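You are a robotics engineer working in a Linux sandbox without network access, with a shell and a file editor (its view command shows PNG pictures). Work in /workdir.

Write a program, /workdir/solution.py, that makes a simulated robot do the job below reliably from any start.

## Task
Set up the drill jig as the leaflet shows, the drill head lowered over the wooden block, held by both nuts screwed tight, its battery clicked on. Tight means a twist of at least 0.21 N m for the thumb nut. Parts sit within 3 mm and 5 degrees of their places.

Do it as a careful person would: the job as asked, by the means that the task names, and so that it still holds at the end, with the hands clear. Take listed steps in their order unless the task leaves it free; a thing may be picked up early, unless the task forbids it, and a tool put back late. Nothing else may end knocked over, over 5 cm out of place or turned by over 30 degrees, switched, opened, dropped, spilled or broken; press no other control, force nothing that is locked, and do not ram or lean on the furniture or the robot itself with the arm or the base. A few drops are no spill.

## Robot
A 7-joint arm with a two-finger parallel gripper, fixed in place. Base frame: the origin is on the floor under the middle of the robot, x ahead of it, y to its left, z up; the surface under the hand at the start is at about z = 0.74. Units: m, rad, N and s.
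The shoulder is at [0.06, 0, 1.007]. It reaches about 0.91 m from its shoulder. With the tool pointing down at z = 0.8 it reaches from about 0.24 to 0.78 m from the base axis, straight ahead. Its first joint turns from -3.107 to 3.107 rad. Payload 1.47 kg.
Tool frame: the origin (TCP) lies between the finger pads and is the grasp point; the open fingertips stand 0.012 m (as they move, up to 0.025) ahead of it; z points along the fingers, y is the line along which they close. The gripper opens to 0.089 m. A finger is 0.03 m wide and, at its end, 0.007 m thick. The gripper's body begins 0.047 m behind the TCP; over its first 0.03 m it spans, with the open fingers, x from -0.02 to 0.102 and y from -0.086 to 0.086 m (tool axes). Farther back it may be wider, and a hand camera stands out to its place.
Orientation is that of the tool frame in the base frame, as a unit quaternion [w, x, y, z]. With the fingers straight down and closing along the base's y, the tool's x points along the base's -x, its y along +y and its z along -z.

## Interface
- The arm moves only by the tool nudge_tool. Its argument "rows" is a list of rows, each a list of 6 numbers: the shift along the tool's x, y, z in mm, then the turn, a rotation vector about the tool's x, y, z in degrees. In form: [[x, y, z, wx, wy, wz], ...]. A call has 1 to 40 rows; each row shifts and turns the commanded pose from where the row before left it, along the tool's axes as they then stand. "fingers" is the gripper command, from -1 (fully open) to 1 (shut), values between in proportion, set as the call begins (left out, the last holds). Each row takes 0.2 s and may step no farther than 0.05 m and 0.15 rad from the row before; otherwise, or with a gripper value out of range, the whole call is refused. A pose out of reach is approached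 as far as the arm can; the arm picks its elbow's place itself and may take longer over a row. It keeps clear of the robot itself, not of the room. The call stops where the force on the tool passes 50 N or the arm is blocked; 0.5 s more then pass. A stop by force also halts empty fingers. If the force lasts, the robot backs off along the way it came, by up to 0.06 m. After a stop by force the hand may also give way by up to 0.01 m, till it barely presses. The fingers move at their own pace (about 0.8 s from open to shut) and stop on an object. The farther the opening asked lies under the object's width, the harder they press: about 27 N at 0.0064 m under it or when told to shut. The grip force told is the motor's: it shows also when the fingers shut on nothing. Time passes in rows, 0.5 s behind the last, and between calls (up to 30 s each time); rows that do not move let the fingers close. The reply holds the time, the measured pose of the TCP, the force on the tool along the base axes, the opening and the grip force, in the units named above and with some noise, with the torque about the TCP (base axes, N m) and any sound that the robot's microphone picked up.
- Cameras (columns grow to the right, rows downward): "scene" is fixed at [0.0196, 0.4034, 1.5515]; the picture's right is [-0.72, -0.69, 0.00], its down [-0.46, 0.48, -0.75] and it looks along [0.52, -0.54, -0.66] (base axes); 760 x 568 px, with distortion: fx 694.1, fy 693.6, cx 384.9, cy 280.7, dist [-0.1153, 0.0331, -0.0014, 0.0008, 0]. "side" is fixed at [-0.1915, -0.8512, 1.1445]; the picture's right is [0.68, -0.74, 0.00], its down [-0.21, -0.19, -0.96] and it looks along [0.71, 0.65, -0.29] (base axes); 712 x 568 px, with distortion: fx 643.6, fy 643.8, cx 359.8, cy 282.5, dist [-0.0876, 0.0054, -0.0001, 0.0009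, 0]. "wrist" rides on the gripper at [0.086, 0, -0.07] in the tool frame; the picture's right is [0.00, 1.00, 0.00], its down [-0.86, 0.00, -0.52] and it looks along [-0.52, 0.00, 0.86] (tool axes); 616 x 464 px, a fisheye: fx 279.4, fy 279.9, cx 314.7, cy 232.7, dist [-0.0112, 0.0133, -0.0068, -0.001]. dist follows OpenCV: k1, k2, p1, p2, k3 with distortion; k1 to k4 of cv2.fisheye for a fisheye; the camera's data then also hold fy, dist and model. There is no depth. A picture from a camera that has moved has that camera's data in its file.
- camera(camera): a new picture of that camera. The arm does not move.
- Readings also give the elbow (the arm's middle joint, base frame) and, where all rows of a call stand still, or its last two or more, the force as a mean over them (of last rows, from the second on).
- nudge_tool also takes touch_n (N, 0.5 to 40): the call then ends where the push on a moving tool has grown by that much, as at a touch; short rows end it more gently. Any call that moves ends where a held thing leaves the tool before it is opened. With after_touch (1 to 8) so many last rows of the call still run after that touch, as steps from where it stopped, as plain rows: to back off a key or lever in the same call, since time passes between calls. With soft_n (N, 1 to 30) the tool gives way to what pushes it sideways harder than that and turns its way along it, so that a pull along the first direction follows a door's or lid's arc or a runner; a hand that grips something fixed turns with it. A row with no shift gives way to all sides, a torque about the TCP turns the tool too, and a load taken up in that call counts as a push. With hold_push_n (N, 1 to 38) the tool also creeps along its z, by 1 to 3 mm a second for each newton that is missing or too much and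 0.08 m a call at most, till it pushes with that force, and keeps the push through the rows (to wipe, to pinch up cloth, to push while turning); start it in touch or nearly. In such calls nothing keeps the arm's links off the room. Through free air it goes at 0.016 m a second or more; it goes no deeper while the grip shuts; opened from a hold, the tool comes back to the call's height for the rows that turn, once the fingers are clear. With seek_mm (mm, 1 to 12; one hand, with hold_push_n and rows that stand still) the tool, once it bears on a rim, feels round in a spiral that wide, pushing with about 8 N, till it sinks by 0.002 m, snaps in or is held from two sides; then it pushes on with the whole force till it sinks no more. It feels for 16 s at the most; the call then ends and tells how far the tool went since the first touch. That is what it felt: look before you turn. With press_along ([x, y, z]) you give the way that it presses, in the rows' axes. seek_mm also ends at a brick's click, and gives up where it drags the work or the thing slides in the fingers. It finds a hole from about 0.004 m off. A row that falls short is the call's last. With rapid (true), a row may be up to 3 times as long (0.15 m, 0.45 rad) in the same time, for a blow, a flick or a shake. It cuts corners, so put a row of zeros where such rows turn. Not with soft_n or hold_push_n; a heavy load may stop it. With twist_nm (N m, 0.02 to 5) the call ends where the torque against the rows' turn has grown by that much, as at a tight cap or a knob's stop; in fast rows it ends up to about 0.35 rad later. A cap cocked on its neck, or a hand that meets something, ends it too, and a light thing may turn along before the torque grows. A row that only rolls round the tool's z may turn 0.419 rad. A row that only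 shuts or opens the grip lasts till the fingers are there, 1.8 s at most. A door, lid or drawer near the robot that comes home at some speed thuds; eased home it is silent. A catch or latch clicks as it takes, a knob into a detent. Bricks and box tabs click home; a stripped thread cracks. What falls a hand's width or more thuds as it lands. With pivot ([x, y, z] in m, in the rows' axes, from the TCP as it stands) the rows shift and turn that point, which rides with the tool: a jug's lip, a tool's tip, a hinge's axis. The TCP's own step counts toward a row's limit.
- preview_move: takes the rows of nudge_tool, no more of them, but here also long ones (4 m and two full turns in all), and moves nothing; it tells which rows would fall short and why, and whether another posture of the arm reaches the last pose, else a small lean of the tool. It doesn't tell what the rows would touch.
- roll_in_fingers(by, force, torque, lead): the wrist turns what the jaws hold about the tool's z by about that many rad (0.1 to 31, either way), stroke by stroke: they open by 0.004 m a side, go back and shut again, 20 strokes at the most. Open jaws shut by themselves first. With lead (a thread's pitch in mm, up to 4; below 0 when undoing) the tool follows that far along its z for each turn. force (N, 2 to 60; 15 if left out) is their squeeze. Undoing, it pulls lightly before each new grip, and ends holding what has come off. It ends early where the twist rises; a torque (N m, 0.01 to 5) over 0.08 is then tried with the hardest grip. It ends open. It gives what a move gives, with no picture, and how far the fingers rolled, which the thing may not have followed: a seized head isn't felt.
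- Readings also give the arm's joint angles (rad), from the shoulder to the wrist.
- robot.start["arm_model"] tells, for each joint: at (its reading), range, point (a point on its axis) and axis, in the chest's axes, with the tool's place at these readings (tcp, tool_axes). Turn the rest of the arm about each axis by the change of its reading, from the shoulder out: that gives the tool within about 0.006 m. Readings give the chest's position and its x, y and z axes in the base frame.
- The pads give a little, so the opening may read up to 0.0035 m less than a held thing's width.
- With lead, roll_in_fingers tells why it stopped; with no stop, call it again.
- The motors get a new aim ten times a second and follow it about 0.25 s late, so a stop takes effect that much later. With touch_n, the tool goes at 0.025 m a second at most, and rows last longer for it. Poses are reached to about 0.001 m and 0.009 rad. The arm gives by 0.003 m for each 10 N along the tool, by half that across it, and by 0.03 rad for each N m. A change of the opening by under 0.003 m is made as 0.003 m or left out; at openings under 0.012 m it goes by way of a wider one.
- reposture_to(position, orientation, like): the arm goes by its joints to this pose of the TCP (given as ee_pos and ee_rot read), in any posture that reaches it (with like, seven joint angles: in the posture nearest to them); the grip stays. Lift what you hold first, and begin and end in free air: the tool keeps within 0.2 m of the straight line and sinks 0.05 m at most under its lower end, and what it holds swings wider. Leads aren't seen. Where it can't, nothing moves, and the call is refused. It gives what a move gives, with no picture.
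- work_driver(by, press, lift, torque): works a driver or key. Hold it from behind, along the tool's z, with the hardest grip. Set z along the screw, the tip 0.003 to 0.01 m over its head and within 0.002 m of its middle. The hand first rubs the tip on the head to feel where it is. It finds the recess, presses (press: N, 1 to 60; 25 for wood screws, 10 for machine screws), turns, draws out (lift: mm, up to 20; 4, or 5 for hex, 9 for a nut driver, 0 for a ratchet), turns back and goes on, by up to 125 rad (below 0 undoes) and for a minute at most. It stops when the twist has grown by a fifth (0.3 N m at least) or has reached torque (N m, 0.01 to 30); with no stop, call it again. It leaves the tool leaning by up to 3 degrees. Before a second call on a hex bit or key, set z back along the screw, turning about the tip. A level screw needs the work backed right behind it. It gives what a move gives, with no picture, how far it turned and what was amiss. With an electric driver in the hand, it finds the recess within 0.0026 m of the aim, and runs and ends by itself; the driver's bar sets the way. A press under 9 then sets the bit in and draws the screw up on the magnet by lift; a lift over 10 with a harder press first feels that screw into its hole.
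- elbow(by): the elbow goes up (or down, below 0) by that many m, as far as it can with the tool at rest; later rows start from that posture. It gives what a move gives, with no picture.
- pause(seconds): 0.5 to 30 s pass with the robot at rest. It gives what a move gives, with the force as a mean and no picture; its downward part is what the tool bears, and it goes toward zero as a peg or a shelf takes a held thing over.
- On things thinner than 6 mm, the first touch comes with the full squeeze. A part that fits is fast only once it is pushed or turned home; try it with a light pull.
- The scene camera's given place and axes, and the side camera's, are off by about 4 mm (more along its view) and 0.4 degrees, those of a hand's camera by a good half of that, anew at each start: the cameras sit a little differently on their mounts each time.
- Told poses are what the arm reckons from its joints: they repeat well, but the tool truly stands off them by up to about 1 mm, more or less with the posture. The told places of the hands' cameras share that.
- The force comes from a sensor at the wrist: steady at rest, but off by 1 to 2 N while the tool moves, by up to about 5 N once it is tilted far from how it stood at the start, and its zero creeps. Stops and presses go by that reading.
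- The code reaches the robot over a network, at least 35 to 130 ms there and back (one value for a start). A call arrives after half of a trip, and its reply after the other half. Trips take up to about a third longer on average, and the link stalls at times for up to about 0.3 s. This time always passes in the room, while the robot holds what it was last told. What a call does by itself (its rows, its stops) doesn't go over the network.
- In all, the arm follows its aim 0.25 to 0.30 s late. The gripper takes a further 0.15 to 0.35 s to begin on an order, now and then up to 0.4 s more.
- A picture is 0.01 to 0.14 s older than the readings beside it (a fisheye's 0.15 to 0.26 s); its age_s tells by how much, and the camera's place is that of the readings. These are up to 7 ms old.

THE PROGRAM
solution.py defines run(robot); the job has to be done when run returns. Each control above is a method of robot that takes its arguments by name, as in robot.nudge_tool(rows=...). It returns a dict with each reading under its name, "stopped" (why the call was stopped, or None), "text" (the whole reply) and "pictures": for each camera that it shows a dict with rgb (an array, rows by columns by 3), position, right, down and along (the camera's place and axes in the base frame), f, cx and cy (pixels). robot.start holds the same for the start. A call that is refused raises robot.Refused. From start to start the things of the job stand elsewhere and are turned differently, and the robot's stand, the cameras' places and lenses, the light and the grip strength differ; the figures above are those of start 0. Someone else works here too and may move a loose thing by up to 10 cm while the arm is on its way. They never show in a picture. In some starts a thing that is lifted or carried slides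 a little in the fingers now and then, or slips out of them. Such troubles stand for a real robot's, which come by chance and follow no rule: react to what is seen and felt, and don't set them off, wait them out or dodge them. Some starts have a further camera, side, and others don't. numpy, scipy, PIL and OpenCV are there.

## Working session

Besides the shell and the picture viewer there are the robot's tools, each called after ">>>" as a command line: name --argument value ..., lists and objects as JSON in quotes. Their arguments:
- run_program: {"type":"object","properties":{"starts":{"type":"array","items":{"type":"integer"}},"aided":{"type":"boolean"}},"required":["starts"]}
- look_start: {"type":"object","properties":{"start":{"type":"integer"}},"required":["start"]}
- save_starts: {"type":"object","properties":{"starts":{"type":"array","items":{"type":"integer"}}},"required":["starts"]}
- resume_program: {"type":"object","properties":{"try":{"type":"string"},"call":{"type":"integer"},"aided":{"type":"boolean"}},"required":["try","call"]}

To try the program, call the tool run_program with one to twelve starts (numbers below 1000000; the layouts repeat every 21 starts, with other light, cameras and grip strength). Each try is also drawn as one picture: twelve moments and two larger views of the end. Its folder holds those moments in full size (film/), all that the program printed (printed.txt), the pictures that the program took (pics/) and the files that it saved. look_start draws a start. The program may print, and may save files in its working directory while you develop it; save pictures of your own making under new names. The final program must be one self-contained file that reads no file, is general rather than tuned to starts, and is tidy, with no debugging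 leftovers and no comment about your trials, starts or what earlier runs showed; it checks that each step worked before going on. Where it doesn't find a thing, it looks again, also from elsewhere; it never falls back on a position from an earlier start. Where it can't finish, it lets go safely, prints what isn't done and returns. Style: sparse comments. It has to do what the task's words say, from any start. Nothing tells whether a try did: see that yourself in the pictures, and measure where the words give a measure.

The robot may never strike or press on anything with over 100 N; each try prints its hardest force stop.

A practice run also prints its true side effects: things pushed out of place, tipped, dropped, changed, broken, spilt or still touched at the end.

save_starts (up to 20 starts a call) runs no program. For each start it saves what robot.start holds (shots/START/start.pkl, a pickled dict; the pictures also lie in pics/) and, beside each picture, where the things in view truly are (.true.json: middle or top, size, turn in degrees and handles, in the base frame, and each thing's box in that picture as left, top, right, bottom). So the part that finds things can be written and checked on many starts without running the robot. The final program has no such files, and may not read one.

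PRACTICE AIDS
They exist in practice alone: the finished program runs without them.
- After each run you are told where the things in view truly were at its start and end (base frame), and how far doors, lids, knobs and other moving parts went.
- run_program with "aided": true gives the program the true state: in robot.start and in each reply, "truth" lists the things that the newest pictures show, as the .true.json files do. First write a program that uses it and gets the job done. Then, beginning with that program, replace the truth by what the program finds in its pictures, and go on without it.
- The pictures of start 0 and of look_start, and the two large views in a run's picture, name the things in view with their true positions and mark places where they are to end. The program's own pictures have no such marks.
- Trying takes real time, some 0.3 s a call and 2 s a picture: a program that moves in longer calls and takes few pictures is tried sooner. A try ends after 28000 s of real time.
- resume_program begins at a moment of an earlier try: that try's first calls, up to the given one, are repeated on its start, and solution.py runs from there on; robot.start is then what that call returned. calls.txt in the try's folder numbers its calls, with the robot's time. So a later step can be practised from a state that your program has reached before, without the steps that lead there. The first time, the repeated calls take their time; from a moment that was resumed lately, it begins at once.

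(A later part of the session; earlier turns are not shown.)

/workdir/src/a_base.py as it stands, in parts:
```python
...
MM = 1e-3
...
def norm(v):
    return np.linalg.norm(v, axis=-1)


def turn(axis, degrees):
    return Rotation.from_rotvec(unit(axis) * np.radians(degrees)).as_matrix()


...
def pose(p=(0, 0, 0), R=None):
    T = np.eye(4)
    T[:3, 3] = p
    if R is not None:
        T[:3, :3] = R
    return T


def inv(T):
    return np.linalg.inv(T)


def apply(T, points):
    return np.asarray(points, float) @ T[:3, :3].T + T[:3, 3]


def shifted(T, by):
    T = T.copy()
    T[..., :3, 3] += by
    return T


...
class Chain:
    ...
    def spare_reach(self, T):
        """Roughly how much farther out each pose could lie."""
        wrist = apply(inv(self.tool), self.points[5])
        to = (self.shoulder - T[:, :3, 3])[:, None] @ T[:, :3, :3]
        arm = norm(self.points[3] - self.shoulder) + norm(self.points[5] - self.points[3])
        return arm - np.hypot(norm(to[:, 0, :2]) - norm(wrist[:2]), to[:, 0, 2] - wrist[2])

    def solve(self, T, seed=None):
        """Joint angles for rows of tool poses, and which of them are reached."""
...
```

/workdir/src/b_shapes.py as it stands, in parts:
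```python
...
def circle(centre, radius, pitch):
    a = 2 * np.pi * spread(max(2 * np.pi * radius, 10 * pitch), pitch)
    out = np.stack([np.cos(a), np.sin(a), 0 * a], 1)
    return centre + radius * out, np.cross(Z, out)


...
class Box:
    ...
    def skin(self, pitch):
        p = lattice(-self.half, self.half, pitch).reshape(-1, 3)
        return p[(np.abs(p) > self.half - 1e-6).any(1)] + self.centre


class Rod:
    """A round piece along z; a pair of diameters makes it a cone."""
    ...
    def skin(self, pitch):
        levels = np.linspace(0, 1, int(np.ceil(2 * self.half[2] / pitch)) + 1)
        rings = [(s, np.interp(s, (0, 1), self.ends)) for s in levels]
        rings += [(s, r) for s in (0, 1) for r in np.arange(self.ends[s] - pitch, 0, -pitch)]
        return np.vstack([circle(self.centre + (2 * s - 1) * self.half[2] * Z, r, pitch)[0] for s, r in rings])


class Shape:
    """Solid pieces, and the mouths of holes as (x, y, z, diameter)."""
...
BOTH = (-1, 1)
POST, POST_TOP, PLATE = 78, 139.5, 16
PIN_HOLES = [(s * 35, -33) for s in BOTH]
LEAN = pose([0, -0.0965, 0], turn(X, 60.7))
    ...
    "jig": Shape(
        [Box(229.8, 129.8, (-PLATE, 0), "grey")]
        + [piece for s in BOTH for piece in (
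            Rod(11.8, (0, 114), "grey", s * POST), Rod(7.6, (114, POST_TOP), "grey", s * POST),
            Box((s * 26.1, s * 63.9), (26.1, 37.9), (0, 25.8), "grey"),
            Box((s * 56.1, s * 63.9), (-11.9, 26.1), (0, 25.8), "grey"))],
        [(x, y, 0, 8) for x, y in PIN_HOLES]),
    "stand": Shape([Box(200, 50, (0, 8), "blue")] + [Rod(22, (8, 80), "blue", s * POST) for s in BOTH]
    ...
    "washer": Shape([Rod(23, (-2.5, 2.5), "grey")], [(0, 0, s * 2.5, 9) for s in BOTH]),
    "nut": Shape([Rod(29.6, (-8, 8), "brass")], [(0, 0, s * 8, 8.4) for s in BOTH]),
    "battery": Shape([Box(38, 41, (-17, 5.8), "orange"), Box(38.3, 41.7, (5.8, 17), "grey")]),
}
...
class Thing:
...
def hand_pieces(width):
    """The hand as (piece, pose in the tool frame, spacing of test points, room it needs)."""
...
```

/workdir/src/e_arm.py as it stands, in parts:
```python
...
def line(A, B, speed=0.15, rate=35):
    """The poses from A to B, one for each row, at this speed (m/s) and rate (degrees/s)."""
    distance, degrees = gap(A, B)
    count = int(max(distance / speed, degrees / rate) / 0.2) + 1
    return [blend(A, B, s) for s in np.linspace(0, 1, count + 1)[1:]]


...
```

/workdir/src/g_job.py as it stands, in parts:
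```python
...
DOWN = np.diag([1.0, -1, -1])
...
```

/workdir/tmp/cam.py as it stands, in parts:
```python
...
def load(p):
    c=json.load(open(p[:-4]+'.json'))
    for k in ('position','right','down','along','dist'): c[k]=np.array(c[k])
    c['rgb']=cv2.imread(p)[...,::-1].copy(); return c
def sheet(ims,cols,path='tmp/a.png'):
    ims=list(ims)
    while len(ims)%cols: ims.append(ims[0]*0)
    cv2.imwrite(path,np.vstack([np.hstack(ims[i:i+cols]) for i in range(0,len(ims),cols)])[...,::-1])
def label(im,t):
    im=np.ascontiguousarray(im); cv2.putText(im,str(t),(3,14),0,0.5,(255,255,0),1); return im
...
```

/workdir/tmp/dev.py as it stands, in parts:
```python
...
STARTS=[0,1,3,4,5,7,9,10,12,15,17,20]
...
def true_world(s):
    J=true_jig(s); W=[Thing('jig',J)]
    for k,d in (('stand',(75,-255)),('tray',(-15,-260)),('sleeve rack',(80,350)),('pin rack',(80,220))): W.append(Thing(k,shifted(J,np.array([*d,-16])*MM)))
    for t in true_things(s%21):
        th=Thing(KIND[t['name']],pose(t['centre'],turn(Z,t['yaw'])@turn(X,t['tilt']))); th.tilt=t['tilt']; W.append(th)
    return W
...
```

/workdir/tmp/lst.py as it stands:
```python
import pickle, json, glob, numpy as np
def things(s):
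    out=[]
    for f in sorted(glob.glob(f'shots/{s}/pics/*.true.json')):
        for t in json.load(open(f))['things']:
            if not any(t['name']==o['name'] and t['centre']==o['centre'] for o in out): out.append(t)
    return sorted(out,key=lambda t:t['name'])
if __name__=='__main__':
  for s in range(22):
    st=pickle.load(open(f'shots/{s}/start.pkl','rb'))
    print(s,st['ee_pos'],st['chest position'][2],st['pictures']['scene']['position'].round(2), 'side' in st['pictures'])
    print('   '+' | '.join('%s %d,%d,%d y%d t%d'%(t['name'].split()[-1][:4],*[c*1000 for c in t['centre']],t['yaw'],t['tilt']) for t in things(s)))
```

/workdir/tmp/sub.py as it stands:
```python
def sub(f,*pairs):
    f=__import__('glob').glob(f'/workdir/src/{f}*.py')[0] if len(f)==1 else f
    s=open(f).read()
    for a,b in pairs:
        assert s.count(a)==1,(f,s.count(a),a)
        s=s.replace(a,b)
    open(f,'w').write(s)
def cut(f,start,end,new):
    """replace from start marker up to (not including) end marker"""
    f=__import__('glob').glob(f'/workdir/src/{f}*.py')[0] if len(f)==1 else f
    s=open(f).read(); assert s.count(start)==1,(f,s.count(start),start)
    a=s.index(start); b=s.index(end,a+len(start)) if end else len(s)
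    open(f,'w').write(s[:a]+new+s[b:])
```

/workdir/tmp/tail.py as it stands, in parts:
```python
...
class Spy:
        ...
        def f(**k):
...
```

View /workdir/tmp/a.png

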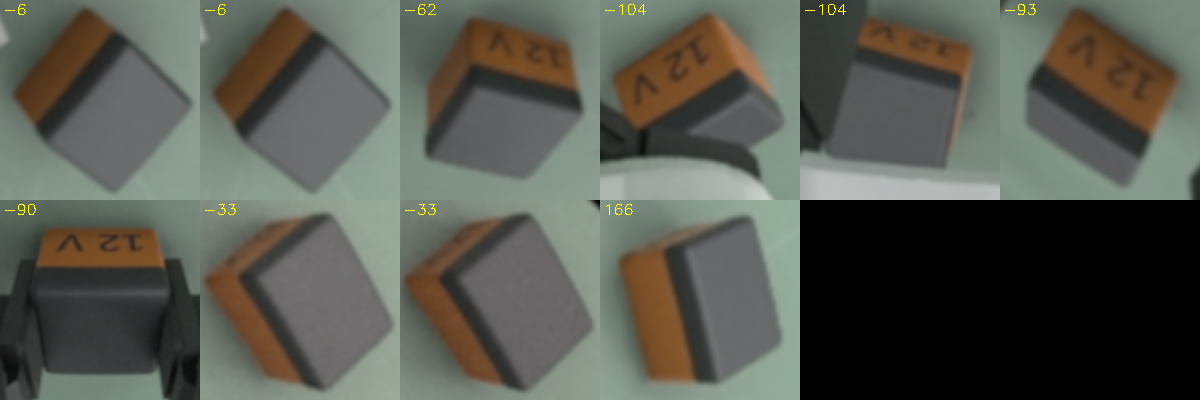

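```bash
cd /workdir && export OMP_NUM_THREADS=1 OPENBLAS_NUM_THREADS=1 && python3 - <<'E'
import sys; sys.path.insert(0,'tmp')
from sub import *
sub('b',('Shape([Rod(29.6, (-8, 8), "brass")], [(0, 0, s * 8, 8.4) for s in BOTH])','Shape([Rod(28.7, (-2.4, 8), "brass"), Rod(17, (-8, -2.4), "brass")], [(0, 0, s * 8, 8) for s in BOTH])'),
('Box(38, 41, (-17, 5.8), "orange"), Box(38.3, 41.7, (5.8, 17), "grey")','Box(38.7, 40.4, (-16.7, 5.6), "orange"), Box(38.7, 40.8, (5.6, 16.6), "grey")'),
('(-PLATE, 0), "grey")]','(-PLATE, -0.4), "grey")]'),('Rod(11.8, (0, 114), "grey", s * POST), Rod(7.6, (114, POST_TOP)','Rod(11.8, (-0.4, 113.6), "grey", s * POST), Rod(7.6, (113.6, POST_TOP)'),
('(26.1, 37.9), (0, 25.8)','(26.1, 37.9), (-0.4, 25.4)'),('(-11.9, 26.1), (0, 25.8)','(-11.9, 26.1), (-0.4, 25.4)'),('[(x, y, 0, 8) for','[(x, y, -0.4, 8) for'),('78, 139.5, 16','78, 139.1, 16'))
E
cat > tmp/t.py <<'E'
from dev import *
st=pickle.load(open('shots/1/start.pkl','rb')); ch=Chain(st)
print(apply(inv(ch.tool),ch.points[5])*1000, norm(ch.points[3]-ch.shoulder),norm(ch.points[5]-ch.points[3]),ch.low,ch.high)
for z in (.76,.8):
  for flip in (0,180,90):
    out=[]
    for lean in (-30,-15,0,10,20,30,40,50,60,70,80):
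        r=np.arange(.3,.95,.004); R=turn(Y,-lean)@DOWN@turn(Z,flip-10*(flip==180))
        T=np.array([pose([.06+a,0,z],R) for a in r]); q,ok=ch.solve(T)
        out.append('%d:%.3f/%.3f(%.2f)'%(lean,r[ok].max(),r[ch.spare_reach(T)>0].max(),q[ok][-1,3]))
    print(z,flip,*out)
E
python3 tmp/t.py
```

```text
[  71.07   26.84 -246.82] 0.29769598823407745 0.3511464062330287 [-3.05 -2.02 -3.05 -0.05 -3.05 -1.66 -3.05] [3.05 2.06 3.05 3.16 3.05 3.11 3.05]
0.76 0 -30:0.592/0.588(0.40) -15:0.656/0.656(0.57) 0:0.724/0.724(0.51) 10:0.764/0.764(0.57) 20:0.804/0.800(0.40) 30:0.832/0.832(0.56) 40:0.856/0.856(0.50) 50:0.868/0.868(0.56) 60:0.872/0.872(0.46) 70:0.860/0.860(0.59) 80:0.840/0.864(0.55)
0.76 180 -30:0.592/0.588(0.40) -15:0.656/0.656(0.57) 0:0.724/0.724(0.50) 10:0.764/0.764(0.57) 20:0.804/0.800(0.40) 30:0.832/0.832(0.56) 40:0.856/0.856(0.50) 50:0.868/0.868(0.55) 60:0.872/0.872(0.46) 70:0.860/0.860(0.59) 80:0.840/0.864(0.55)
0.76 90 -30:0.592/0.588(0.40) -15:0.656/0.656(0.57) 0:0.724/0.724(0.50) 10:0.764/0.764(0.57) 20:0.804/0.800(0.40) 30:0.832/0.832(0.56) 40:0.856/0.856(0.50) 50:0.868/0.868(0.55) 60:0.872/0.872(0.46) 70:0.860/0.860(0.59) 80:0.840/0.864(0.55)
0.8 0 -30:0.588/0.588(0.55) -15:0.656/0.656(0.47) 0:0.724/0.720(0.40) 10:0.764/0.764(0.57) 20:0.804/0.804(0.49) 30:0.836/0.836(0.53) 40:0.860/0.860(0.57) 50:0.876/0.876(0.56) 60:0.880/0.880(0.60) 70:0.876/0.876(0.51) 80:0.860/0.872(0.39)
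0.8 180 -30:0.588/0.588(0.54) -15:0.656/0.656(0.46) 0:0.724/0.720(0.40) 10:0.764/0.764(0.56) 20:0.804/0.804(0.49) 30:0.836/0.836(0.53) 40:0.860/0.860(0.57) 50:0.876/0.876(0.55) 60:0.880/0.880(0.59) 70:0.876/0.876(0.51) 80:0.860/0.872(0.39)
0.8 90 -30:0.588/0.588(0.54) -15:0.656/0.656(0.46) 0:0.724/0.720(0.40) 10:0.764/0.764(0.56) 20:0.804/0.804(0.49) 30:0.836/0.836(0.53) 40:0.860/0.860(0.57) 50:0.876/0.876(0.55) 60:0.880/0.880(0.59) 70:0.876/0.876(0.51) 80:0.860/0.872(0.39)
```

```bash
cd /workdir && export OMP_NUM_THREADS=1 OPENBLAS_NUM_THREADS=1 && cat >> tmp/dev.py <<'E'
def topview(W,c,half,N=400,hand=None):
    im=np.full((N,N,3),235,np.uint8); k=N/2/half
    px=lambda p:np.rint(np.stack([N/2-(p[...,1]-c[1])*k,N/2-(p[...,0]-c[0])*k],-1)).astype(np.int32)
    col=dict(grey=(120,120,120),blue=(70,110,200),brass=(220,180,40),brown=(120,70,40),wood=(220,190,140),red=(200,30,30),orange=(240,120,20))
    P=[(apply(t.T,p.skin(.004)),col[p.colour]) for t in W for p in t.shape.pieces]
    for s,cl in sorted(P,key=lambda p:p[0][:,2].max()):
        h=cv2.convexHull(px(s)); cv2.fillConvexPoly(im,h,cl); cv2.polylines(im,[h],True,(0,0,0))
    for r in (.724,.8,.87): cv2.circle(im,tuple(map(int,px(np.array([.06,0,0])))),int(r*k),(255,0,0))
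    cv2.line(im,tuple(map(int,px(np.array([.06,0,0])))),(N//2,N//2),(0,160,0))
    if hand is not None:
        for p,T,_,_ in hand_pieces(hand[1]): cv2.polylines(im,[cv2.convexHull(px(apply(hand[0]@T,p.skin(.01))))],True,(255,0,255))
    return im
def best_world(s):
    W=true_world(s); f=f'/workdir/tmp/world{s}.pkl'
    W[4].T=shifted(W[0].T,np.array([70,215,-16])*MM)
    if os.path.exists(f):
        for k,T in pickle.load(open(f,'rb')):
            if k=='leaflet': W.append(Thing(k,T))
            for w in W:
                if w.kind==k and getattr(w,'tilt',0) and norm(w.p-T[:3,3])<.006: w.T=pose(w.p,T[:3,:3])
    else: W.append(Thing('leaflet',pose([.91,0,.74],turn(Z,-90))@LEAN))
    for w in W:
        if w.kind=='washer' and not w.tilt: w.T[2,3]+=.0005
    return W
E
cat > tmp/t.py <<'E'
from dev import *
ims=[]
for s in STARTS:
    W=best_world(s); h=[w for w in W if w.kind=='head'][0]; ims.append(cam.label(topview(W,h.p,.19,330),s))
cam.sheet(ims,4)
E
python3 tmp/t.py
```

```text
(no output)
```

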